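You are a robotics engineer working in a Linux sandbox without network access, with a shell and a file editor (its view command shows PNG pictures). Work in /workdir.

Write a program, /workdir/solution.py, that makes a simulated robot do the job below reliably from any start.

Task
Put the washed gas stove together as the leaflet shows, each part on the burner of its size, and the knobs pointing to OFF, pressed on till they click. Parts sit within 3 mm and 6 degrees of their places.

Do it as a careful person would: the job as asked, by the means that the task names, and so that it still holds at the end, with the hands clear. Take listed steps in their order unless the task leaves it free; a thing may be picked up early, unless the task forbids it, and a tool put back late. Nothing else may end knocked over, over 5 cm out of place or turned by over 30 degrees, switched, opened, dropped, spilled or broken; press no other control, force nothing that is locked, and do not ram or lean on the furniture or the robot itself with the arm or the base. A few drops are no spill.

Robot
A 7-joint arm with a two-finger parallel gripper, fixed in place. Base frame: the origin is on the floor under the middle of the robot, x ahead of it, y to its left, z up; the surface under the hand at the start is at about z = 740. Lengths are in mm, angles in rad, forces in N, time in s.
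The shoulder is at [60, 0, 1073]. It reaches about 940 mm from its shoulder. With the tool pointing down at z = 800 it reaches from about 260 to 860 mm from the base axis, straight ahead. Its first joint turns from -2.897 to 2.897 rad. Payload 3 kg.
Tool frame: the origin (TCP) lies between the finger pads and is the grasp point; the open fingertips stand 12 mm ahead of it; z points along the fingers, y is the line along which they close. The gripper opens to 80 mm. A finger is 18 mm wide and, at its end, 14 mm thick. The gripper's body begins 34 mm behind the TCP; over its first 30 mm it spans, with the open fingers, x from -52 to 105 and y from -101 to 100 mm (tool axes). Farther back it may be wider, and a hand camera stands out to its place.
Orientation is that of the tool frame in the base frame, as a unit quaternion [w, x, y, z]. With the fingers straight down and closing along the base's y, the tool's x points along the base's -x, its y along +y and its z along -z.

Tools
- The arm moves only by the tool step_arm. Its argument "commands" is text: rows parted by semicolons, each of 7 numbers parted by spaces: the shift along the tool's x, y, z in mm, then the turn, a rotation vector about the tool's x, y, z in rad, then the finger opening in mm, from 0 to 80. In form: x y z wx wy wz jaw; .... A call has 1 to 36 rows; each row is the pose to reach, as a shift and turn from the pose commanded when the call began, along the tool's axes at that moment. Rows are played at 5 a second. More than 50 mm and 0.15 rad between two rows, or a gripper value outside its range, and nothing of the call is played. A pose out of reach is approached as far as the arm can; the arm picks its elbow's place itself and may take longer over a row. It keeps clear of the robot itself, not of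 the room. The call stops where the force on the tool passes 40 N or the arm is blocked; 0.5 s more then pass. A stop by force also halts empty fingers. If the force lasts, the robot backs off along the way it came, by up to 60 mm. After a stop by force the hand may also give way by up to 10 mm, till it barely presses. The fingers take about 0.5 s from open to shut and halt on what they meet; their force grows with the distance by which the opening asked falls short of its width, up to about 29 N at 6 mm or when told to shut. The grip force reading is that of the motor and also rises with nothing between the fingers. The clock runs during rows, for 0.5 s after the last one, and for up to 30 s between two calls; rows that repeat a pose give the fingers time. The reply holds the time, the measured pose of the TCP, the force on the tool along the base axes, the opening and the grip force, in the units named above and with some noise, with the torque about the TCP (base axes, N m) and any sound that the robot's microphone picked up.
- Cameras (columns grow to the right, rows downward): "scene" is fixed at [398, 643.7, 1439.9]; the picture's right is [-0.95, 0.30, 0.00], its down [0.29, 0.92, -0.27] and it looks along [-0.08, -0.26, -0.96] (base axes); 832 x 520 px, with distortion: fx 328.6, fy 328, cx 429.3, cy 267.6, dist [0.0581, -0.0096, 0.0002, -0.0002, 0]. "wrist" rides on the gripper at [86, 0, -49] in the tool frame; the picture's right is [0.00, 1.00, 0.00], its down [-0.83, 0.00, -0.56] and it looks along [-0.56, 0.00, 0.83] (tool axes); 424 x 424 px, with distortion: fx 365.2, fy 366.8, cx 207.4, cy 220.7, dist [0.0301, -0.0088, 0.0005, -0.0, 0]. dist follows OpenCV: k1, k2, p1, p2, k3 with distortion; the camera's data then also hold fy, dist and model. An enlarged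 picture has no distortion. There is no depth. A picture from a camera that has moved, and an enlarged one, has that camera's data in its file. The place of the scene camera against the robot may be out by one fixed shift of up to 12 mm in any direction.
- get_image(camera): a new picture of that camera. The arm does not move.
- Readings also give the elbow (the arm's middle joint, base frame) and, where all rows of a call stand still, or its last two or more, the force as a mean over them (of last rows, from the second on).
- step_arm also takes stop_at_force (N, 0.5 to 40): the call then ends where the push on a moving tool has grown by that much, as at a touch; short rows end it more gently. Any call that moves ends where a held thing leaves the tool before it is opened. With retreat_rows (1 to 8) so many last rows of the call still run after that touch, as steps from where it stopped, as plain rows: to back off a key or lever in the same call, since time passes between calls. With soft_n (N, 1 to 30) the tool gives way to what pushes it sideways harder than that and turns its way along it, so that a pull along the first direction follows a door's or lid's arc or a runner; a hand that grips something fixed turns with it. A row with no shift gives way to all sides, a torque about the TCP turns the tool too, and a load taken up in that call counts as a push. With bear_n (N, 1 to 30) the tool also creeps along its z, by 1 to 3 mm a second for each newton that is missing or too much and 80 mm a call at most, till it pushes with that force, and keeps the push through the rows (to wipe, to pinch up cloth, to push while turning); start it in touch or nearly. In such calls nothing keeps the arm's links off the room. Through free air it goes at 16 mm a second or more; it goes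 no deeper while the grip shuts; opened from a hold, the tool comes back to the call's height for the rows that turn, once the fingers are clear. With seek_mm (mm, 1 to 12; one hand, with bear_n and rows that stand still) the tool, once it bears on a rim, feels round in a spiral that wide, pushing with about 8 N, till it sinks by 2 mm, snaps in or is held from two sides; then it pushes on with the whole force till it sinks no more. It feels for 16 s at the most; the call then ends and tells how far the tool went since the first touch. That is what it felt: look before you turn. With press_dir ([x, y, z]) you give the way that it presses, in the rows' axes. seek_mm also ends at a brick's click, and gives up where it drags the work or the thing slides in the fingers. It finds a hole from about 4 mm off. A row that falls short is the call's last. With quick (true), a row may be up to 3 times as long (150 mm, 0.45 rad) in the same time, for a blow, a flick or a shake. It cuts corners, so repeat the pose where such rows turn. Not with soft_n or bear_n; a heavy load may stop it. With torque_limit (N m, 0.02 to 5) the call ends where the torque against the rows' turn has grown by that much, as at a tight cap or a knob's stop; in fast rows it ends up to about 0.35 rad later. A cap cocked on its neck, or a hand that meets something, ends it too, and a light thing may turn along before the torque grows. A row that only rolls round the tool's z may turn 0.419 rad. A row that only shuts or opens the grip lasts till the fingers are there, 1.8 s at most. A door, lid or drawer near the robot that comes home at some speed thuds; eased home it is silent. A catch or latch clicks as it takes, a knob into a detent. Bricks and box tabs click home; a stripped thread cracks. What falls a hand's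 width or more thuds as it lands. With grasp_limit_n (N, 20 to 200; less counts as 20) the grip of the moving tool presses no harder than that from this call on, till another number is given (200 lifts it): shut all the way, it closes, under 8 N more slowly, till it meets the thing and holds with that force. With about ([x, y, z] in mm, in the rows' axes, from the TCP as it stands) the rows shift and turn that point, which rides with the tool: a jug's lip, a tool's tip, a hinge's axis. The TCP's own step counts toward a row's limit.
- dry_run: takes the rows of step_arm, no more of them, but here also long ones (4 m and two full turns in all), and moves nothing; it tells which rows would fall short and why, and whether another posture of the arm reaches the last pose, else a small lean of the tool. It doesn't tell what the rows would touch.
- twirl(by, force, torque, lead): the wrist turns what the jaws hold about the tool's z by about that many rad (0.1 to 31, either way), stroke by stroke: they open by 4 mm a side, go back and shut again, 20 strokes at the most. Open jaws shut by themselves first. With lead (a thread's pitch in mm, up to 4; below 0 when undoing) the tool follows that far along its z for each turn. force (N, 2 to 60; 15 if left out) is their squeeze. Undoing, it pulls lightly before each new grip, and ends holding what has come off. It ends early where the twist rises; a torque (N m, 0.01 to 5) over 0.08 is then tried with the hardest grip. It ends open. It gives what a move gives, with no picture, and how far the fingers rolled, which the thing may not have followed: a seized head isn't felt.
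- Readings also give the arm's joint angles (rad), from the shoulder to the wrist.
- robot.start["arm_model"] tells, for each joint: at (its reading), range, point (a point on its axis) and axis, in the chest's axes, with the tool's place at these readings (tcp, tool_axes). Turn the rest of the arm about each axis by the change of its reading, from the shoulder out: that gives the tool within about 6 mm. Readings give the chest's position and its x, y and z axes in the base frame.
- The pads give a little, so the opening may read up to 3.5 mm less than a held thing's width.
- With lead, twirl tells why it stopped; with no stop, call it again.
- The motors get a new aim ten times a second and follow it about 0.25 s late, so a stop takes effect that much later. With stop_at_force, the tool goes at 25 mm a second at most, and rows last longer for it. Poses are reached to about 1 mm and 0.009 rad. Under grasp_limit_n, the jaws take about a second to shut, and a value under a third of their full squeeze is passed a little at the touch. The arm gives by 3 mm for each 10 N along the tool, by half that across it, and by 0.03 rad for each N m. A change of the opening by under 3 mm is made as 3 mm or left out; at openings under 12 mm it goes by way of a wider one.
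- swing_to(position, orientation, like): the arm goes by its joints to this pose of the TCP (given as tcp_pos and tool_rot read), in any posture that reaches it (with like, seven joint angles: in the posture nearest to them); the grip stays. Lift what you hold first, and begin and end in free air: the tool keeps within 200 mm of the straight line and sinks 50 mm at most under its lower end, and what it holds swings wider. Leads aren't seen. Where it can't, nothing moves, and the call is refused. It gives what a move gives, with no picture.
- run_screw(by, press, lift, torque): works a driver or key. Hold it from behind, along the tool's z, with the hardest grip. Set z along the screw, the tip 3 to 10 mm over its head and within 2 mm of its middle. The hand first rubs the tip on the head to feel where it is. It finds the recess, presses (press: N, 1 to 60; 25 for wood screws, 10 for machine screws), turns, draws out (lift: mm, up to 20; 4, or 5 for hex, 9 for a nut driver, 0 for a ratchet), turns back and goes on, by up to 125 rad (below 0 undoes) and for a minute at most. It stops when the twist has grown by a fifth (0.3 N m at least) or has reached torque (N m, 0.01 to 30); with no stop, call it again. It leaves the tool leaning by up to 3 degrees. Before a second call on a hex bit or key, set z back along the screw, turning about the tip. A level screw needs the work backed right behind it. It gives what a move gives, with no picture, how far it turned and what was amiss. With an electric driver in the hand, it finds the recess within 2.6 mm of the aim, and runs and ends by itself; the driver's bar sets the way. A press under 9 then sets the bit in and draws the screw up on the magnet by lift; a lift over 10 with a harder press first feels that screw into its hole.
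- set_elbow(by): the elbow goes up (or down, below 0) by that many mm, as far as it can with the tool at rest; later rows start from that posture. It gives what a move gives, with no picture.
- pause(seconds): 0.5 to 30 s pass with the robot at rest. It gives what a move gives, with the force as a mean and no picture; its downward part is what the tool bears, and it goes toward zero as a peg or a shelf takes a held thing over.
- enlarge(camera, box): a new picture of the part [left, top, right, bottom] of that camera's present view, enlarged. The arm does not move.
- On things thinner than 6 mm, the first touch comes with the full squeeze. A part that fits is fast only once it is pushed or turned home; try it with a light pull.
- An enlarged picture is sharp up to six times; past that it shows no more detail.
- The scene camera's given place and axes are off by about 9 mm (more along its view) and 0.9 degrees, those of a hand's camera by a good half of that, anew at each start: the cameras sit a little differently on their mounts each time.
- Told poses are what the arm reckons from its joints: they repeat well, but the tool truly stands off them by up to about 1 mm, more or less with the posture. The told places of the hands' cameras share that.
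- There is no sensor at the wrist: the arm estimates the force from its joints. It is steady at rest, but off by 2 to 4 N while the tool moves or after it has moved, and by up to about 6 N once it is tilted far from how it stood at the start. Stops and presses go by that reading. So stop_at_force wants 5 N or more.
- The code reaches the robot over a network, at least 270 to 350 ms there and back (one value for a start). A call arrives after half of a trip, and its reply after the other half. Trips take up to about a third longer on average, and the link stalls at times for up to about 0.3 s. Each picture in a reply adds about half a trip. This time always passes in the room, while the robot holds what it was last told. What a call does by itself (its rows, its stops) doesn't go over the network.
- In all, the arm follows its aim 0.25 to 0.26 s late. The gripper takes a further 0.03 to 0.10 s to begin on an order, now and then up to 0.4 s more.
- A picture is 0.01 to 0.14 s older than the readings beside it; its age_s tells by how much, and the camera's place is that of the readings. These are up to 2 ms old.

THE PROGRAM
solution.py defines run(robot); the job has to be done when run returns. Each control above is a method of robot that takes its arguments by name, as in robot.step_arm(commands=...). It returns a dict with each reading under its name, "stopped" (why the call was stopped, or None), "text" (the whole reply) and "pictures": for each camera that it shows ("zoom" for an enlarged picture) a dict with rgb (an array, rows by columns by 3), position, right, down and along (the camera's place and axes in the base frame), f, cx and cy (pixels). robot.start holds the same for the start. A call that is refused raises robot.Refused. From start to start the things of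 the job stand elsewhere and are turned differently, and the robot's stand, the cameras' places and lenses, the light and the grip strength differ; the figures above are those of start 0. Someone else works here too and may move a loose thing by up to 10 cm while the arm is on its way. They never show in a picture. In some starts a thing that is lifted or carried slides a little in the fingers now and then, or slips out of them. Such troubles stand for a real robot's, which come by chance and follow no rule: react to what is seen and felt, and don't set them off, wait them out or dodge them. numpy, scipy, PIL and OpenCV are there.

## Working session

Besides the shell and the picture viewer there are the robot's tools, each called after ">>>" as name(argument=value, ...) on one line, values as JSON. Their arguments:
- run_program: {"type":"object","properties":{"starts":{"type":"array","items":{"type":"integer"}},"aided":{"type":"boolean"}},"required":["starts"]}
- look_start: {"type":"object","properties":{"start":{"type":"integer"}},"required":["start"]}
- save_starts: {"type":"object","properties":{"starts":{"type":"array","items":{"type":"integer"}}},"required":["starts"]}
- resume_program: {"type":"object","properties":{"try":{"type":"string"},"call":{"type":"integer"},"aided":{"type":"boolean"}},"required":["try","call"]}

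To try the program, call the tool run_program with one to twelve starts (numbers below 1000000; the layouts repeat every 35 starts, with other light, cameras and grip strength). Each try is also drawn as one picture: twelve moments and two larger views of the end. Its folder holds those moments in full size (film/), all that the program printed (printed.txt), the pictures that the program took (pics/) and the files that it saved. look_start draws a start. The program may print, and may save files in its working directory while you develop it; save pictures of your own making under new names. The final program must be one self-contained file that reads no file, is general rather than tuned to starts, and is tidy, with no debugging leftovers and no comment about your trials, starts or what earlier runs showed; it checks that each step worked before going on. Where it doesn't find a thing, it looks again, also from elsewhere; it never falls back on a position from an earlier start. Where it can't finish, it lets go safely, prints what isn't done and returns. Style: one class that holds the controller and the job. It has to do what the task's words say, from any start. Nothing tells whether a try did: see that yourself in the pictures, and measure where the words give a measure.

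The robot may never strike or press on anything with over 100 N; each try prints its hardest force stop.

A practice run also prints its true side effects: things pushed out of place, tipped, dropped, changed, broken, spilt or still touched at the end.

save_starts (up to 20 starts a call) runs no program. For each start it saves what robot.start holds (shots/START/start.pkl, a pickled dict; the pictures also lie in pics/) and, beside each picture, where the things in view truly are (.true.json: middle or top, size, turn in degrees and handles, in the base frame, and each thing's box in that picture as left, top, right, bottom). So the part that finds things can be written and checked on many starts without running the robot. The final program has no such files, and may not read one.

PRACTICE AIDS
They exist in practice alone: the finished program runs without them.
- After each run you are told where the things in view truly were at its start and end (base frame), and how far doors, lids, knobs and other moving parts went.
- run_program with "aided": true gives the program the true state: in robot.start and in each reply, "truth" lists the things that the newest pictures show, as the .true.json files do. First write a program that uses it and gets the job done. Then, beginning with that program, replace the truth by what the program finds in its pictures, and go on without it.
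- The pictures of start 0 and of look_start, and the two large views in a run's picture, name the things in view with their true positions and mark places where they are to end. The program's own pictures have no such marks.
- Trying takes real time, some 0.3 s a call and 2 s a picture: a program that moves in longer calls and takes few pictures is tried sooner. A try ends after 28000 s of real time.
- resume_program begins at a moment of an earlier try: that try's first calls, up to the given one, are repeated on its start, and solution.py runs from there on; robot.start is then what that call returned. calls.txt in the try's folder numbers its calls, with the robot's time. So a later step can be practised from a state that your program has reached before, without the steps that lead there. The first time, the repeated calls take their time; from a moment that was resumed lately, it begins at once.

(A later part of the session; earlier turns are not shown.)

>>> run_program(starts=[167,173,145,146,147,148,149,150,151,152,153,154], aided=false)

```text
start 167: the program ran to its end; ended at 941 s after 342 calls; force stops 0; side effects: none; picture: runs/041_start167/film.png
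truly, at the start (base frame, mm): gas stove middle [488.0, 318.0, 782.0], turned -45.0 degrees; large drip dish middle [910.0, -19.0, 754.0], turned -45.0 degrees; large burner crown middle [293.0, 689.0, 758.0], turned -45.0 degrees; large burner cap middle [803.0, 46.0, 755.0], turned -45.0 degrees; pan support middle [49.0, 629.0, 775.0], turned -45.0 degrees; small drip dish middle [800.0, -129.0, 754.0], turned -45.0 degrees; small burner crown middle [78.0, 496.0, 758.0], turned -161.0 degrees; small burner cap middle [782.0, 170.0, 755.0], turned 35.0 degrees; pan support middle [226.0, 573.0, 775.0], turned -30.0 degrees; medium drip dish middle [668.0, -62.0, 754.0], turned -45.0 degrees; medium burner crown middle [164.0, 454.0, 758.0], turned -45.0 degrees; medium burner cap middle [728.0, 106.0, 755.0], turned -45.0 degrees; pan support middle [170.0, 750.0, 775.0], turned -15.0 degrees; stove knob middle [350.0, 626.0, 761.0], turned -45.0 degrees; stove knob middle [907.0, 155.0, 761.0], turned 54.0 degrees; stove knob middle [880.0, 88.0, 761.0], turned -54.0 degrees
truly, at the end (base frame, mm): gas stove middle [488.0, 318.0, 782.0], turned -45.0 degrees; large drip dish middle [387.0, 456.0, 812.0], turned -159.0 degrees; large burner crown middle [386.0, 456.0, 826.0], turned -90.0 degrees; large burner cap middle [385.0, 456.0, 837.0], turned -90.0 degrees; pan support middle [506.0, 336.0, 833.0], turned -136.0 degrees; small drip dish middle [506.0, 337.0, 812.0], turned -126.0 degrees; small burner crown middle [507.0, 336.0, 826.0], turned 153.0 degrees; small burner cap middle [506.0, 336.0, 837.0], turned -9.0 degrees; pan support middle [626.0, 216.0, 833.0], turned -135.0 degrees; medium drip dish middle [627.0, 217.0, 812.0], turned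 -84.0 degrees; medium burner crown middle [626.0, 216.0, 826.0], turned -150.0 degrees; medium burner cap middle [626.0, 216.0, 837.0], turned -75.0 degrees; pan support middle [387.0, 457.0, 833.0], turned -45.0 degrees; stove knob middle [414.0, 245.0, 823.0], turned -45.0 degrees; stove knob middle [535.0, 124.0, 823.0], turned -45.0 degrees; stove knob middle [294.0, 365.0, 823.0], turned -45.0 degrees
The stove is put together.

start 173: the program ran to its end; ended at 947 s after 355 calls; force stops 0; side effects: none; picture: runs/041_start173/film.png
truly, at the start (base frame, mm): gas stove middle [488.0, 248.0, 782.0], turned -45.0 degrees; large drip dish middle [910.0, -90.0, 754.0], turned -45.0 degrees; large burner crown middle [293.0, 619.0, 758.0], turned -45.0 degrees; large burner cap middle [803.0, -25.0, 755.0], turned -45.0 degrees; pan support middle [49.0, 559.0, 775.0], turned -45.0 degrees; small drip dish middle [790.0, -199.0, 754.0], turned -46.0 degrees; small burner crown middle [123.0, 423.0, 758.0], turned -58.0 degrees; small burner cap middle [792.0, 85.0, 755.0], turned -45.0 degrees; pan support middle [226.0, 502.0, 775.0], turned -30.0 degrees; medium drip dish middle [682.0, -88.0, 754.0], turned -45.0 degrees; medium burner crown middle [161.0, 358.0, 758.0], turned 33.0 degrees; medium burner cap middle [726.0, 49.0, 755.0], turned -56.0 degrees; pan support middle [170.0, 679.0, 775.0], turned -15.0 degrees; stove knob middle [357.0, 571.0, 761.0], turned 175.0 degrees; stove knob middle [818.0, 188.0, 759.0], turned -57.0 degrees; stove knob middle [901.0, 130.0, 759.0], turned -117.0 degrees
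truly, at the end (base frame, mm): gas stove middle [488.0, 248.0, 782.0], turned -45.0 degrees; large drip dish middle [386.0, 387.0, 812.0], turned -130.0 degrees; large burner crown middle [386.0, 386.0, 826.0], turned -45.0 degrees; large burner cap middle [386.0, 387.0, 837.0], turned 13.0 degrees; pan support middle [626.0, 147.0, 833.0], turned -135.0 degrees; small drip dish middle [506.0, 267.0, 812.0], turned 41.0 degrees; small burner crown middle [506.0, 266.0, 826.0], turned -177.0 degrees; small burner cap middle [507.0, 266.0, 837.0], turned -90.0 degrees; pan support middle [507.0, 267.0, 833.0], turned -46.0 degrees; medium drip dish middle [626.0, 146.0, 812.0], turned -57.0 degrees; medium burner crown middle [627.0, 145.0, 826.0], turned -102.0 degrees; medium burner cap middle [627.0, 145.0, 837.0], turned -100.0 degrees; pan support middle [386.0, 386.0, 833.0], turned 45.0 degrees; stove knob middle [414.0, 174.0, 823.0], turned -45.0 degrees; stove knob middle [294.0, 294.0, 823.0], turned -45.0 degrees; stove knob middle [535.0, 54.0, 823.0], turned -45.0 degrees
The stove is put together.

start 145: the program ran to its end; ended at 889 s after 341 calls; force stops 0; side effects: none; picture: runs/041_start145/film.png
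truly, at the start (base frame, mm): gas stove middle [417.0, 318.0, 782.0], turned -45.0 degrees; large drip dish middle [832.0, -32.0, 754.0], turned 43.0 degrees; large burner crown middle [230.0, 696.0, 758.0], turned -47.0 degrees; large burner cap middle [732.0, 46.0, 755.0], turned -45.0 degrees; pan support middle [-16.0, 642.0, 775.0], turned -47.0 degrees; small drip dish middle [730.0, -129.0, 754.0], turned -45.0 degrees; small burner crown middle [34.0, 524.0, 758.0], turned -47.0 degrees; small burner cap middle [721.0, 156.0, 755.0], turned -45.0 degrees; pan support middle [160.0, 581.0, 775.0], turned -32.0 degrees; medium drip dish middle [612.0, -18.0, 754.0], turned -45.0 degrees; medium burner crown middle [54.0, 441.0, 755.0], turned -68.0 degrees; medium burner cap middle [658.0, 106.0, 755.0], turned -45.0 degrees; pan support middle [191.0, 829.0, 775.0], turned -134.0 degrees; stove knob middle [276.0, 647.0, 761.0], turned -153.0 degrees; stove knob middle [853.0, 139.0, 761.0], turned -5.0 degrees; stove knob middle [759.0, 197.0, 761.0], turned 45.0 degrees
truly, at the end (base frame, mm): gas stove middle [417.0, 318.0, 782.0], turned -45.0 degrees; large drip dish middle [316.0, 457.0, 812.0], turned -6.0 degrees; large burner crown middle [315.0, 457.0, 826.0], turned 25.0 degrees; large burner cap middle [315.0, 456.0, 837.0], turned 12.0 degrees; pan support middle [435.0, 336.0, 833.0], turned 45.0 degrees; small drip dish middle [436.0, 337.0, 812.0], turned -135.0 degrees; small burner crown middle [436.0, 337.0, 826.0], turned -107.0 degrees; small burner cap middle [436.0, 338.0, 837.0], turned -90.0 degrees; pan support middle [556.0, 217.0, 833.0], turned -135.0 degrees; medium drip dish middle [557.0, 217.0, 812.0], turned -84.0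 degrees; medium burner crown middle [556.0, 217.0, 826.0], turned -114.0 degrees; medium burner cap middle [557.0, 216.0, 837.0], turned -90.0 degrees; pan support middle [316.0, 457.0, 833.0], turned -46.0 degrees; stove knob middle [223.0, 365.0, 823.0], turned -45.0 degrees; stove knob middle [344.0, 245.0, 823.0], turned -45.0 degrees; stove knob middle [464.0, 124.0, 823.0], turned -45.0 degrees
The stove is put together.

start 146: the program ran to its end; ended at 877 s after 332 calls; force stops 0; side effects: none; picture: runs/041_start146/film.png
truly, at the start (base frame, mm): gas stove middle [452.0, 283.0, 782.0], turned -45.0 degrees; large drip dish middle [875.0, -54.0, 754.0], turned -45.0 degrees; large burner crown middle [258.0, 654.0, 758.0], turned -45.0 degrees; large burner cap middle [767.0, 11.0, 755.0], turned -45.0 degrees; pan support middle [14.0, 594.0, 775.0], turned -45.0 degrees; small drip dish middle [765.0, -164.0, 754.0], turned -45.0 degrees; small burner crown middle [67.0, 477.0, 758.0], turned -45.0 degrees; small burner cap middle [757.0, 120.0, 755.0], turned -45.0 degrees; pan support middle [191.0, 537.0, 775.0], turned -30.0 degrees; medium drip dish middle [610.0, -76.0, 754.0], turned -157.0 degrees; medium burner crown middle [129.0, 419.0, 758.0], turned -45.0 degrees; medium burner cap middle [693.0, 71.0, 755.0], turned -45.0 degrees; pan support middle [134.0, 714.0, 775.0], turned -15.0 degrees; stove knob middle [344.0, 606.0, 761.0], turned -136.0 degrees; stove knob middle [934.0, 53.0, 761.0], turned 100.0 degrees; stove knob middle [817.0, 221.0, 758.0], turned 56.0 degrees
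truly, at the end (base frame, mm): gas stove middle [453.0, 283.0, 782.0], turned -45.0 degrees; large drip dish middle [352.0, 422.0, 812.0], turned -174.0 degrees; large burner crown middle [350.0, 421.0, 826.0], turned -105.0 degrees; large burner cap middle [350.0, 421.0, 837.0], turned 15.0 degrees; pan support middle [471.0, 301.0, 833.0], turned -135.0 degrees; small drip dish middle [472.0, 302.0, 812.0], turned -135.0 degrees; small burner crown middle [471.0, 301.0, 826.0], turned -90.0 degrees; small burner cap middle [472.0, 301.0, 837.0], turned -75.0 degrees; pan support middle [592.0, 181.0, 833.0], turned -134.0 degrees; medium drip dish middle [592.0, 181.0, 812.0], turned 163.0 degrees; medium burner crown middle [591.0, 181.0, 826.0], turned -150.0 degrees; medium burner cap middle [591.0, 181.0, 837.0], turned -90.0 degrees; pan support middle [350.0, 422.0, 833.0], turned 45.0 degrees; stove knob middle [379.0, 209.0, 823.0], turned -45.0 degrees; stove knob middle [259.0, 330.0, 823.0], turned -45.0 degrees; stove knob middle [499.0, 89.0, 823.0], turned -45.0 degrees
The stove is put together.

start 147: the program ran to its end; ended at 900 s after 335 calls; force stops 0; side effects: none; picture: runs/041_start147/film.png
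truly, at the start (base frame, mm): gas stove middle [470.0, -70.0, 782.0], turned -90.0 degrees; large drip dish middle [530.0, -607.0, 754.0], turned -90.0 degrees; large burner crown middle [595.0, 330.0, 758.0], turned -90.0 degrees; large burner cap middle [500.0, -485.0, 755.0], turned -90.0 degrees; pan support middle [380.0, 460.0, 775.0], turned -90.0 degrees; small drip dish middle [348.0, -612.0, 754.0], turned -124.0 degrees; small burner crown middle [335.0, 340.0, 758.0], turned -90.0 degrees; small burner cap middle [570.0, -400.0, 755.0], turned -90.0 degrees; pan support middle [465.0, 295.0, 775.0], turned -75.0 degrees; medium drip dish middle [370.0, -445.0, 754.0], turned -90.0 degrees; medium burner crown middle [337.0, 255.0, 758.0], turned -90.0 degrees; medium burner cap middle [490.0, -390.0, 755.0], turned -90.0 degrees; pan support middle [550.0, 460.0, 775.0], turned -60.0 degrees; stove knob middle [615.0, 234.0, 761.0], turned 161.0 degrees; stove knob middle [678.0, -503.0, 759.0], turned 142.0 degrees; stove knob middle [653.0, -370.0, 761.0], turned 32.0 degrees
truly, at the end (base frame, mm): gas stove middle [470.0, -70.0, 782.0], turned -90.0 degrees; large drip dish middle [496.0, 100.0, 812.0], turned 45.0 degrees; large burner crown middle [496.0, 100.0, 826.0], turned -15.0 degrees; large burner cap middle [496.0, 100.0, 837.0], turned 15.0 degrees; pan support middle [495.0, -70.0, 833.0], turned -180.0 degrees; small drip dish middle [496.0, -70.0, 812.0], turned 138.0 degrees; small burner crown middle [496.0, -70.0, 826.0], turned 179.0 degrees; small burner cap middle [496.0, -71.0, 837.0], turned -75.0 degrees; pan support middle [496.0, -241.0, 833.0], turned -90.0 degrees; medium drip dish middle [496.0, -240.0, 812.0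], turned -108.0 degrees; medium burner crown middle [496.0, -240.0, 826.0], turned 180.0 degrees; medium burner cap middle [496.0, -240.0, 837.0], turned -75.0 degrees; pan support middle [495.0, 99.0, 833.0], turned 0.0 degrees; stove knob middle [366.0, -70.0, 823.0], turned -90.0 degrees; stove knob middle [366.0, -240.0, 823.0], turned -90.0 degrees; stove knob middle [366.0, 100.0, 823.0], turned -90.0 degrees
The stove is put together.

start 148: the program ran to its end; ended at 906 s after 336 calls; force stops 0; side effects: none; picture: runs/041_start148/film.png
truly, at the start (base frame, mm): gas stove middle [411.0, 305.0, 782.0], turned -45.0 degrees; large drip dish middle [839.0, -19.0, 754.0], turned -45.0 degrees; large burner crown middle [223.0, 689.0, 758.0], turned -45.0 degrees; large burner cap middle [732.0, 46.0, 755.0], turned -45.0 degrees; pan support middle [-21.0, 629.0, 775.0], turned -45.0 degrees; small drip dish middle [730.0, -129.0, 754.0], turned -45.0 degrees; small burner crown middle [32.0, 513.0, 758.0], turned -45.0 degrees; small burner cap middle [708.0, 162.0, 755.0], turned 122.0 degrees; pan support middle [155.0, 573.0, 775.0], turned -30.0 degrees; medium drip dish middle [600.0, -6.0, 754.0], turned -150.0 degrees; medium burner crown middle [93.0, 454.0, 758.0], turned -45.0 degrees; medium burner cap middle [658.0, 106.0, 755.0], turned -45.0 degrees; pan support middle [99.0, 750.0, 775.0], turned -15.0 degrees; stove knob middle [279.0, 626.0, 761.0], turned -45.0 degrees; stove knob middle [841.0, 197.0, 758.0], turned 49.0 degrees; stove knob middle [773.0, 137.0, 761.0], turned 169.0 degrees
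truly, at the end (base frame, mm): gas stove middle [411.0, 305.0, 782.0], turned -45.0 degrees; large drip dish middle [309.0, 444.0, 812.0], turned 54.0 degrees; large burner crown middle [309.0, 443.0, 826.0], turned -90.0 degrees; large burner cap middle [309.0, 443.0, 837.0], turned 1.0 degrees; pan support middle [429.0, 324.0, 833.0], turned -134.0 degrees; small drip dish middle [429.0, 325.0, 812.0], turned -126.0 degrees; small burner crown middle [430.0, 324.0, 826.0], turned -120.0 degrees; small burner cap middle [429.0, 324.0, 837.0], turned 78.0 degrees; pan support middle [551.0, 204.0, 833.0], turned -134.0 degrees; medium drip dish middle [551.0, 205.0, 812.0], turned 162.0 degrees; medium burner crown middle [551.0, 204.0, 826.0], turned -120.0 degrees; medium burner cap middle [551.0, 204.0, 837.0], turned -75.0 degrees; pan support middle [308.0, 443.0, 833.0], turned 46.0 degrees; stove knob middle [338.0, 231.0, 823.0], turned -45.0 degrees; stove knob middle [459.0, 112.0, 823.0], turned -45.0 degrees; stove knob middle [217.0, 350.0, 823.0], turned -45.0 degrees
The stove is put together.

start 149: the program ran to its end; ended at 834 s after 315 calls; force stops 0; side effects: none; picture: runs/041_start149/film.png
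truly, at the start (base frame, mm): gas stove middle [488.0, 78.0, 782.0], turned -90.0 degrees; large drip dish middle [530.0, -457.0, 754.0], turned -90.0 degrees; large burner crown middle [597.0, 475.0, 758.0], turned -92.0 degrees; large burner cap middle [488.0, -340.0, 755.0], turned 77.0 degrees; pan support middle [387.0, 613.0, 775.0], turned -92.0 degrees; small drip dish middle [375.0, -457.0, 754.0], turned -90.0 degrees; small burner crown middle [318.0, 478.0, 758.0], turned -108.0 degrees; small burner cap middle [570.0, -250.0, 755.0], turned -90.0 degrees; pan support middle [465.0, 444.0, 775.0], turned -77.0 degrees; medium drip dish middle [370.0, -295.0, 754.0], turned -90.0 degrees; medium burner crown middle [325.0, 409.0, 758.0], turned -93.0 degrees; medium burner cap middle [490.0, -240.0, 755.0], turned -90.0 degrees; pan support middle [556.0, 606.0, 775.0], turned -62.0 degrees; stove knob middle [588.0, 390.0, 761.0], turned -92.0 degrees; stove knob middle [666.0, -220.0, 761.0], turned 164.0 degrees; stove knob middle [659.0, -405.0, 761.0], turned 168.0 degrees
truly, at the end (base frame, mm): gas stove middle [488.0, 78.0, 782.0], turned -90.0 degrees; large drip dish middle [515.0, 249.0, 812.0], turned -103.0 degrees; large burner crown middle [515.0, 248.0, 826.0], turned -78.0 degrees; large burner cap middle [515.0, 248.0, 837.0], turned 166.0 degrees; pan support middle [514.0, -92.0, 833.0], turned 0.0 degrees; small drip dish middle [515.0, 78.0, 812.0], turned -164.0 degrees; small burner crown middle [515.0, 78.0, 826.0], turned 176.0 degrees; small burner cap middle [515.0, 78.0, 837.0], turned -90.0 degrees; pan support middle [515.0, 77.0, 833.0], turned -90.0 degrees; medium drip dish middle [514.0, -92.0, 812.0], turned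 -114.0 degrees; medium burner crown middle [513.0, -92.0, 826.0], turned 116.0 degrees; medium burner cap middle [514.0, -93.0, 837.0], turned -90.0 degrees; pan support middle [516.0, 248.0, 833.0], turned 0.0 degrees; stove knob middle [385.0, 249.0, 823.0], turned -90.0 degrees; stove knob middle [383.0, -91.0, 823.0], turned -90.0 degrees; stove knob middle [384.0, 79.0, 823.0], turned -90.0 degrees
The stove is put together.

start 150: the program ran to its end; ended at 869 s after 331 calls; force stops 0; side effects: none; picture: runs/041_start150/film.png
truly, at the start (base frame, mm): gas stove middle [401.0, 370.0, 782.0], turned -45.0 degrees; large drip dish middle [839.0, 52.0, 754.0], turned -45.0 degrees; large burner crown middle [223.0, 760.0, 758.0], turned -45.0 degrees; large burner cap middle [732.0, 117.0, 755.0], turned -45.0 degrees; pan support middle [-21.0, 700.0, 775.0], turned -45.0 degrees; small drip dish middle [730.0, -58.0, 754.0], turned -45.0 degrees; small burner crown middle [2.0, 549.0, 754.0], turned -99.0 degrees; small burner cap middle [742.0, 209.0, 755.0], turned 54.0 degrees; pan support middle [155.0, 643.0, 775.0], turned -30.0 degrees; medium drip dish middle [612.0, 53.0, 754.0], turned -45.0 degrees; medium burner crown middle [93.0, 525.0, 758.0], turned -45.0 degrees; medium burner cap middle [658.0, 177.0, 755.0], turned -45.0 degrees; pan support middle [99.0, 820.0, 775.0], turned -15.0 degrees; stove knob middle [279.0, 697.0, 761.0], turned -45.0 degrees; stove knob middle [874.0, 207.0, 761.0], turned 13.0 degrees; stove knob middle [753.0, 352.0, 753.0], turned 68.0 degrees
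truly, at the end (base frame, mm): gas stove middle [401.0, 370.0, 782.0], turned -45.0 degrees; large drip dish middle [301.0, 509.0, 812.0], turned -145.0 degrees; large burner crown middle [300.0, 510.0, 826.0], turned 77.0 degrees; large burner cap middle [300.0, 510.0, 837.0], turned -75.0 degrees; pan support middle [420.0, 389.0, 833.0], turned 44.0 degrees; small drip dish middle [419.0, 389.0, 812.0], turned -136.0 degrees; small burner crown middle [420.0, 389.0, 826.0], turned -150.0 degrees; small burner cap middle [420.0, 389.0, 837.0], turned 9.0 degrees; pan support middle [540.0, 268.0, 833.0], turned -135.0 degrees; medium drip dish middle [539.0, 268.0, 812.0], turned -73.0 degrees; medium burner crown middle [539.0, 268.0, 826.0], turned -90.0 degrees; medium burner cap middle [539.0, 268.0, 837.0], turned -46.0 degrees; pan support middle [300.0, 509.0, 833.0], turned 45.0 degrees; stove knob middle [327.0, 297.0, 823.0], turned -45.0 degrees; stove knob middle [446.0, 176.0, 823.0], turned -45.0 degrees; stove knob middle [208.0, 419.0, 823.0], turned -45.0 degrees
The stove is put together.

start 151: the program ran to its end; ended at 943 s after 346 calls; force stops 0; side effects: none; picture: runs/041_start151/film.png
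truly, at the start (base frame, mm): gas stove middle [417.0, 318.0, 782.0], turned -45.0 degrees; large drip dish middle [864.0, 1.0, 754.0], turned -31.0 degrees; large burner crown middle [223.0, 689.0, 758.0], turned -45.0 degrees; large burner cap middle [732.0, 46.0, 755.0], turned -45.0 degrees; pan support middle [-21.0, 629.0, 775.0], turned -45.0 degrees; small drip dish middle [692.0, -142.0, 754.0], turned 140.0 degrees; small burner crown middle [32.0, 513.0, 758.0], turned -45.0 degrees; small burner cap middle [721.0, 156.0, 755.0], turned -45.0 degrees; pan support middle [156.0, 573.0, 775.0], turned -30.0 degrees; medium drip dish middle [612.0, -18.0, 754.0], turned -45.0 degrees; medium burner crown middle [93.0, 454.0, 758.0], turned -45.0 degrees; medium burner cap middle [658.0, 106.0, 755.0], turned -45.0 degrees; pan support middle [99.0, 750.0, 775.0], turned -15.0 degrees; stove knob middle [289.0, 639.0, 761.0], turned 177.0 degrees; stove knob middle [904.0, 126.0, 759.0], turned 120.0 degrees; stove knob middle [839.0, 191.0, 759.0], turned -20.0 degrees
truly, at the end (base frame, mm): gas stove middle [417.0, 318.0, 782.0], turned -45.0 degrees; large drip dish middle [316.0, 457.0, 812.0], turned -87.0 degrees; large burner crown middle [315.0, 457.0, 826.0], turned -75.0 degrees; large burner cap middle [315.0, 457.0, 837.0], turned -75.0 degrees; pan support middle [315.0, 457.0, 833.0], turned -135.0 degrees; small drip dish middle [435.0, 336.0, 812.0], turned 54.0 degrees; small burner crown middle [435.0, 336.0, 826.0], turned -106.0 degrees; small burner cap middle [436.0, 336.0, 837.0], turned -90.0 degrees; pan support middle [435.0, 336.0, 833.0], turned -45.0 degrees; medium drip dish middle [557.0, 217.0, 812.0], turned -65.0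 degrees; medium burner crown middle [556.0, 216.0, 826.0], turned -120.0 degrees; medium burner cap middle [556.0, 215.0, 837.0], turned -90.0 degrees; pan support middle [556.0, 217.0, 833.0], turned -45.0 degrees; stove knob middle [344.0, 245.0, 823.0], turned -45.0 degrees; stove knob middle [223.0, 365.0, 823.0], turned -45.0 degrees; stove knob middle [464.0, 124.0, 823.0], turned -45.0 degrees
The stove is put together.

start 152: the program ran to its end; ended at 931 s after 347 calls; force stops 0; side effects: none; picture: runs/041_start152/film.png
truly, at the start (base frame, mm): gas stove middle [417.0, 389.0, 782.0], turned -45.0 degrees; large drip dish middle [839.0, 52.0, 754.0], turned -45.0 degrees; large burner crown middle [223.0, 760.0, 758.0], turned -45.0 degrees; large burner cap middle [732.0, 117.0, 755.0], turned -45.0 degrees; pan support middle [-21.0, 700.0, 775.0], turned -45.0 degrees; small drip dish middle [730.0, -58.0, 754.0], turned -45.0 degrees; small burner crown middle [19.0, 555.0, 758.0], turned -165.0 degrees; small burner cap middle [721.0, 226.0, 755.0], turned -45.0 degrees; pan support middle [156.0, 643.0, 775.0], turned -30.0 degrees; medium drip dish middle [612.0, 53.0, 754.0], turned -45.0 degrees; medium burner crown middle [93.0, 525.0, 758.0], turned -45.0 degrees; medium burner cap middle [658.0, 177.0, 755.0], turned -45.0 degrees; pan support middle [99.0, 820.0, 775.0], turned -15.0 degrees; stove knob middle [314.0, 714.0, 761.0], turned -86.0 degrees; stove knob middle [880.0, 144.0, 761.0], turned -141.0 degrees; stove knob middle [824.0, 192.0, 761.0], turned -162.0 degrees
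truly, at the end (base frame, mm): gas stove middle [417.0, 389.0, 782.0], turned -45.0 degrees; large drip dish middle [315.0, 529.0, 812.0], turned 99.0 degrees; large burner crown middle [315.0, 528.0, 826.0], turned -106.0 degrees; large burner cap middle [314.0, 528.0, 837.0], turned -75.0 degrees; pan support middle [436.0, 408.0, 833.0], turned -135.0 degrees; small drip dish middle [436.0, 408.0, 812.0], turned -135.0 degrees; small burner crown middle [436.0, 407.0, 826.0], turned 166.0 degrees; small burner cap middle [436.0, 407.0, 837.0], turned -90.0 degrees; pan support middle [556.0, 287.0, 833.0], turned -135.0 degrees; medium drip dish middle [557.0, 287.0, 812.0], turned -57.0 degrees; medium burner crown middle [556.0, 287.0, 826.0], turned -150.0 degrees; medium burner cap middle [557.0, 287.0, 837.0], turned -75.0 degrees; pan support middle [315.0, 528.0, 833.0], turned 45.0 degrees; stove knob middle [223.0, 436.0, 823.0], turned -45.0 degrees; stove knob middle [344.0, 315.0, 823.0], turned -45.0 degrees; stove knob middle [464.0, 195.0, 823.0], turned -45.0 degrees
The stove is put together.

start 153: the program ran to its end; ended at 870 s after 331 calls; force stops 0; side effects: none; picture: runs/041_start153/film.png
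truly, at the start (base frame, mm): gas stove middle [470.0, -170.0, 782.0], turned -90.0 degrees; large drip dish middle [530.0, -707.0, 754.0], turned -90.0 degrees; large burner crown middle [595.0, 230.0, 758.0], turned -90.0 degrees; large burner cap middle [500.0, -585.0, 755.0], turned -90.0 degrees; pan support middle [380.0, 360.0, 775.0], turned -90.0 degrees; small drip dish middle [375.0, -707.0, 754.0], turned -90.0 degrees; small burner crown middle [313.0, 239.0, 758.0], turned -15.0 degrees; small burner cap middle [570.0, -473.0, 755.0], turned 2.0 degrees; pan support middle [465.0, 195.0, 775.0], turned -75.0 degrees; medium drip dish middle [345.0, -540.0, 754.0], turned -93.0 degrees; medium burner crown middle [337.0, 155.0, 758.0], turned -90.0 degrees; medium burner cap middle [476.0, -477.0, 755.0], turned -170.0 degrees; pan support middle [550.0, 360.0, 775.0], turned -60.0 degrees; stove knob middle [590.0, 145.0, 761.0], turned -90.0 degrees; stove knob middle [678.0, -593.0, 759.0], turned -106.0 degrees; stove knob middle [600.0, -547.0, 761.0], turned -69.0 degrees
truly, at the end (base frame, mm): gas stove middle [470.0, -170.0, 782.0], turned -90.0 degrees; large drip dish middle [496.0, 1.0, 812.0], turned 81.0 degrees; large burner crown middle [496.0, 0.0, 826.0], turned -60.0 degrees; large burner cap middle [496.0, 0.0, 837.0], turned 15.0 degrees; pan support middle [496.0, -1.0, 833.0], turned -180.0 degrees; small drip dish middle [496.0, -170.0, 812.0], turned 15.0 degrees; small burner crown middle [496.0, -170.0, 826.0], turned -75.0 degrees; small burner cap middle [495.0, -170.0, 837.0], turned 3.0 degrees; pan support middle [496.0, -340.0, 833.0], turned 180.0 degrees; medium drip dish middle [496.0, -340.0, 812.0], turned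 -129.0 degrees; medium burner crown middle [496.0, -341.0, 826.0], turned 180.0 degrees; medium burner cap middle [496.0, -340.0, 837.0], turned 145.0 degrees; pan support middle [496.0, -171.0, 833.0], turned -90.0 degrees; stove knob middle [366.0, -170.0, 823.0], turned -90.0 degrees; stove knob middle [366.0, -340.0, 823.0], turned -90.0 degrees; stove knob middle [366.0, 0.0, 823.0], turned -90.0 degrees
The stove is put together.

start 154: the program ran to its end; ended at 883 s after 325 calls; force stops 0; side effects: none; picture: runs/041_start154/film.png
truly, at the start (base frame, mm): gas stove middle [470.0, 80.0, 782.0], turned -90.0 degrees; large drip dish middle [530.0, -457.0, 754.0], turned -90.0 degrees; large burner crown middle [595.0, 480.0, 758.0], turned -90.0 degrees; large burner cap middle [500.0, -335.0, 755.0], turned -90.0 degrees; pan support middle [380.0, 610.0, 775.0], turned -90.0 degrees; small drip dish middle [375.0, -457.0, 754.0], turned -90.0 degrees; small burner crown middle [315.0, 493.0, 758.0], turned -39.0 degrees; small burner cap middle [570.0, -250.0, 755.0], turned -90.0 degrees; pan support middle [465.0, 445.0, 775.0], turned -75.0 degrees; medium drip dish middle [369.0, -311.0, 754.0], turned -1.0 degrees; medium burner crown middle [337.0, 405.0, 758.0], turned -90.0 degrees; medium burner cap middle [490.0, -240.0, 755.0], turned -90.0 degrees; pan support middle [550.0, 610.0, 775.0], turned -60.0 degrees; stove knob middle [590.0, 395.0, 761.0], turned -90.0 degrees; stove knob middle [684.0, -372.0, 758.0], turned -16.0 degrees; stove knob middle [682.0, -268.0, 758.0], turned 144.0 degrees
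truly, at the end (base frame, mm): gas stove middle [470.0, 80.0, 782.0], turned -90.0 degrees; large drip dish middle [497.0, 251.0, 812.0], turned -6.0 degrees; large burner crown middle [496.0, 250.0, 826.0], turned -75.0 degrees; large burner cap middle [496.0, 250.0, 837.0], turned 0.0 degrees; pan support middle [496.0, 251.0, 833.0], turned 0.0 degrees; small drip dish middle [497.0, 80.0, 812.0], turned 24.0 degrees; small burner crown middle [497.0, 80.0, 826.0], turned -114.0 degrees; small burner cap middle [497.0, 79.0, 837.0], turned -90.0 degrees; pan support middle [496.0, 80.0, 833.0], turned -90.0 degrees; medium drip dish middle [496.0, -90.0, 812.0], turned -21.0 degrees; medium burner crown middle [496.0, -91.0, 826.0], turned 179.0 degrees; medium burner cap middle [496.0, -90.0, 837.0], turned -90.0 degrees; pan support middle [496.0, -90.0, 833.0], turned 0.0 degrees; stove knob middle [366.0, 250.0, 823.0], turned -90.0 degrees; stove knob middle [366.0, 80.0, 823.0], turned -90.0 degrees; stove knob middle [366.0, -90.0, 823.0], turned -90.0 degrees
The stove is put together.
```

```bash
cd /workdir && md5sum solution.py tmp/final_v3.py && ls runs/041_start167 && ls runs | tail -13 && cat runs/041_start167/printed.txt | head && grep -l "truly" -r runs/041_start167 | head
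```

```text
0c4ab35b6b293ab457228750f12afa42  solution.py
0c4ab35b6b293ab457228750f12afa42  tmp/final_v3.py
calls.txt
film
film.png
pics
printed.txt
solution.py
040_start48
041_start145
041_start146
041_start147
041_start148
041_start149
041_start150
041_start151
041_start152
041_start153
041_start154
041_start167
041_start173
The stove is put together.
```

View /workdir/runs/041_start167/film.png

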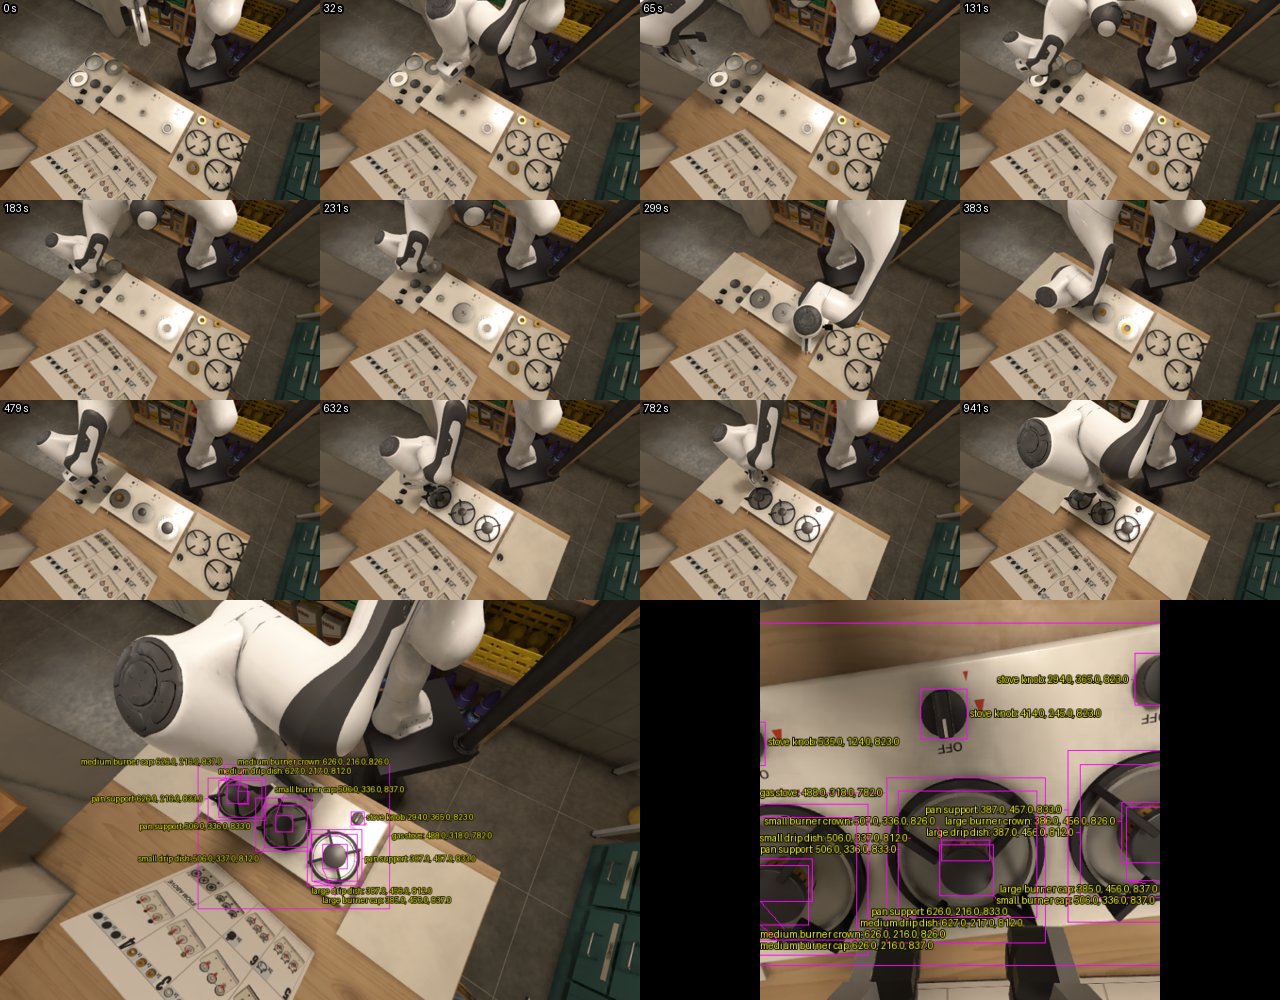

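```bash
cd /workdir && cat > tmp/chk41.py <<'EOF'
import numpy as np
# stove (x,y,yaw); then large dish,crown,cap; small ...; medium ...; supports (x,y,yaw) x3; knobs (x,y,yaw) x3
D={
167:((488,318,-45),[(387,456),(386,456),(385,456),(506,337),(507,336),(506,336),(627,217),(626,216),(626,216)],[(506,336,-136),(626,216,-135),(387,457,-45)],[(414,245,-45),(535,124,-45),(294,365,-45)]),
173:((488,248,-45),[(386,387),(386,386),(386,387),(506,267),(506,266),(507,266),(626,146),(627,145),(627,145)],[(626,147,-135),(507,267,-46),(386,386,45)],[(414,174,-45),(294,294,-45),(535,54,-45)]),
145:((417,318,-45),[(316,457),(315,457),(315,456),(436,337),(436,337),(436,338),(557,217),(556,217),(557,216)],[(435,336,45),(556,217,-135),(316,457,-46)],[(223,365,-45),(344,245,-45),(464,124,-45)]),
146:((453,283,-45),[(352,422),(350,421),(350,421),(472,302),(471,301),(472,301),(592,181),(591,181),(591,181)],[(471,301,-135),(592,181,-134),(350,422,45)],[(379,209,-45),(259,330,-45),(499,89,-45)]),
147:((470,-70,-90),[(496,100),(496,100),(496,100),(496,-70),(496,-70),(496,-71),(496,-240),(496,-240),(496,-240)],[(495,-70,-180),(496,-241,-90),(495,99,0)],[(366,-70,-90),(366,-240,-90),(366,100,-90)]),
148:((411,305,-45),[(309,444),(309,443),(309,443),(429,325),(430,324),(429,324),(551,205),(551,204),(551,204)],[(429,324,-134),(551,204,-134),(308,443,46)],[(338,231,-45),(459,112,-45),(217,350,-45)]),
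149:((488,78,-90),[(515,249),(515,248),(515,248),(515,78),(515,78),(515,78),(514,-92),(513,-92),(514,-93)],[(514,-92,0),(515,77,-90),(516,248,0)],[(385,249,-90),(383,-91,-90),(384,79,-90)]),
150:((401,370,-45),[(301,509),(300,510),(300,510),(419,389),(420,389),(420,389),(539,268),(539,268),(539,268)],[(420,389,44),(540,268,-135),(300,509,45)],[(327,297,-45),(446,176,-45),(208,419,-45)]),
151:((417,318,-45),[(316,457),(315,457),(315,457),(435,336),(435,336),(436,336),(557,217),(556,216),(556,215)],[(315,457,-135),(435,336,-45),(556,217,-45)],[(344,245,-45),(223,365,-45),(464,124,-45)]),
152:((417,389,-45),[(315,529),(315,528),(314,528),(436,408),(436,407),(436,407),(557,287),(556,287),(557,287)],[(436,408,-135),(556,287,-135),(315,528,45)],[(223,436,-45),(344,315,-45),(464,195,-45)]),
153:((470,-170,-90),[(496,1),(496,0),(496,0),(496,-170),(496,-170),(495,-170),(496,-340),(496,-341),(496,-340)],[(496,-1,-180),(496,-340,180),(496,-171,-90)],[(366,-170,-90),(366,-340,-90),(366,0,-90)]),
154:((470,80,-90),[(497,251),(496,250),(496,250),(497,80),(497,80),(497,79),(496,-90),(496,-91),(496,-90)],[(496,251,0),(496,80,-90),(496,-90,0)],[(366,250,-90),(366,80,-90),(366,-90,-90)]),
}
for s,((x,y,yaw),sized,sup,kn) in D.items():
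    k=np.array(kn)[:,:2].astype(float)
    a=np.radians(yaw); r=np.array([np.cos(a),np.sin(a)])
    k=k[np.argsort(k@r)]; r=(k[2]-k[0])/np.linalg.norm(k[2]-k[0])   # the stems give the yaw more finely than the rounded figure
    b=np.array([-r[1],r[0]]); o=np.array([x,y])+26*b
    B=[o-170*r,o,o+170*r]
    e=[np.linalg.norm(np.array(p)-B[i//3]) for i,p in enumerate(sized)]
    si=[int(np.argmin([np.linalg.norm(np.array(p[:2])-c) for c in B])) for p in sup]
    es=[np.linalg.norm(np.array(p[:2])-B[i]) for p,i in zip(sup,si)]
    ek=[np.linalg.norm(p-(c-130*b)) for p,c in zip(k,B)]
    t=[abs((p[2]-yaw+45)%90-45) for p in sup]+[abs(p[2]-yaw) for p in kn]
    print(s,'worst mm: sized %.1f supports %.1f knobs %.1f; worst turn %d deg; supports on'%(max(e),max(es),max(ek),max(t)),sorted(si))
EOF
python tmp/chk41.py; for d in runs/041_*; do echo -n "$d: "; grep -ci "thud\|crack" $d/calls.txt; done; head -c 600 runs/041_start167/calls.txt
```

```text
167 worst mm: sized 1.3 supports 0.9 knobs 0.7; worst turn 1 deg; supports on [0, 1, 2]
173 worst mm: sized 1.5 supports 1.0 knobs 0.7; worst turn 1 deg; supports on [0, 1, 2]
145 worst mm: sized 1.7 supports 0.9 knobs 0.8; worst turn 1 deg; supports on [0, 1, 2]
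146 worst mm: sized 1.7 supports 1.5 knobs 0.7; worst turn 1 deg; supports on [0, 1, 2]
147 worst mm: sized 1.0 supports 1.4 knobs 0.0; worst turn 0 deg; supports on [0, 1, 2]
148 worst mm: sized 1.6 supports 0.7 knobs 0.5; worst turn 1 deg; supports on [0, 1, 2]
149 worst mm: sized 1.3 supports 1.3 knobs 0.4; worst turn 0 deg; supports on [0, 1, 2]
150 worst mm: sized 1.3 supports 1.9 knobs 0.4; worst turn 1 deg; supports on [0, 1, 2]
151 worst mm: sized 1.6 supports 0.9 knobs 0.8; worst turn 0 deg; supports on [0, 1, 2]
152 worst mm: sized 1.4 supports 0.9 knobs 0.7; worst turn 0 deg; supports on [0, 1, 2]
153 worst mm: sized 1.0 supports 1.0 knobs 0.0; worst turn 0 deg; supports on [0, 1, 2]
154 worst mm: sized 1.4 supports 1.0 knobs 0.0; worst turn 0 deg; supports on [0, 1, 2]
runs/041_start145: 0
runs/041_start146: 0
runs/041_start147: 0
runs/041_start148: 0
runs/041_start149: 0
runs/041_start150: 0
runs/041_start151: 0
runs/041_start152: 0
runs/041_start153: 0
runs/041_start154: 0
runs/041_start167: 0
runs/041_start173: 0
1 2.9 s step_arm
2 3.3 s get_image
3 6.2 s step_arm
4 6.6 s get_image
5 8.9 s step_arm
6 9.3 s get_image
7 14.1 s step_arm
8 14.5 s get_image
9 17.5 s step_arm
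10 18.0 s get_image
11 22.5 s step_arm
12 22.9 s get_image
13 26.8 s step_arm
14 27.3 s get_image
15 31.7 s step_arm
16 32.1 s get_image
17 34.9 s step_arm
18 35.4 s get_image
19 39.8 s step_arm
20 40.1 s get_image
21 43.4 s step_arm
22 43.8 s get_image
23 49.7 s step_arm
24 50.1 s get_image
25 53.9 s step_arm
26 54.4 s get_image
27 57.8 s step_arm
28 58.2 s get_image
29 61.3 s step_arm
30 61.7 s get_image
31 64.8 s step_arm
32 65.3 s g
```

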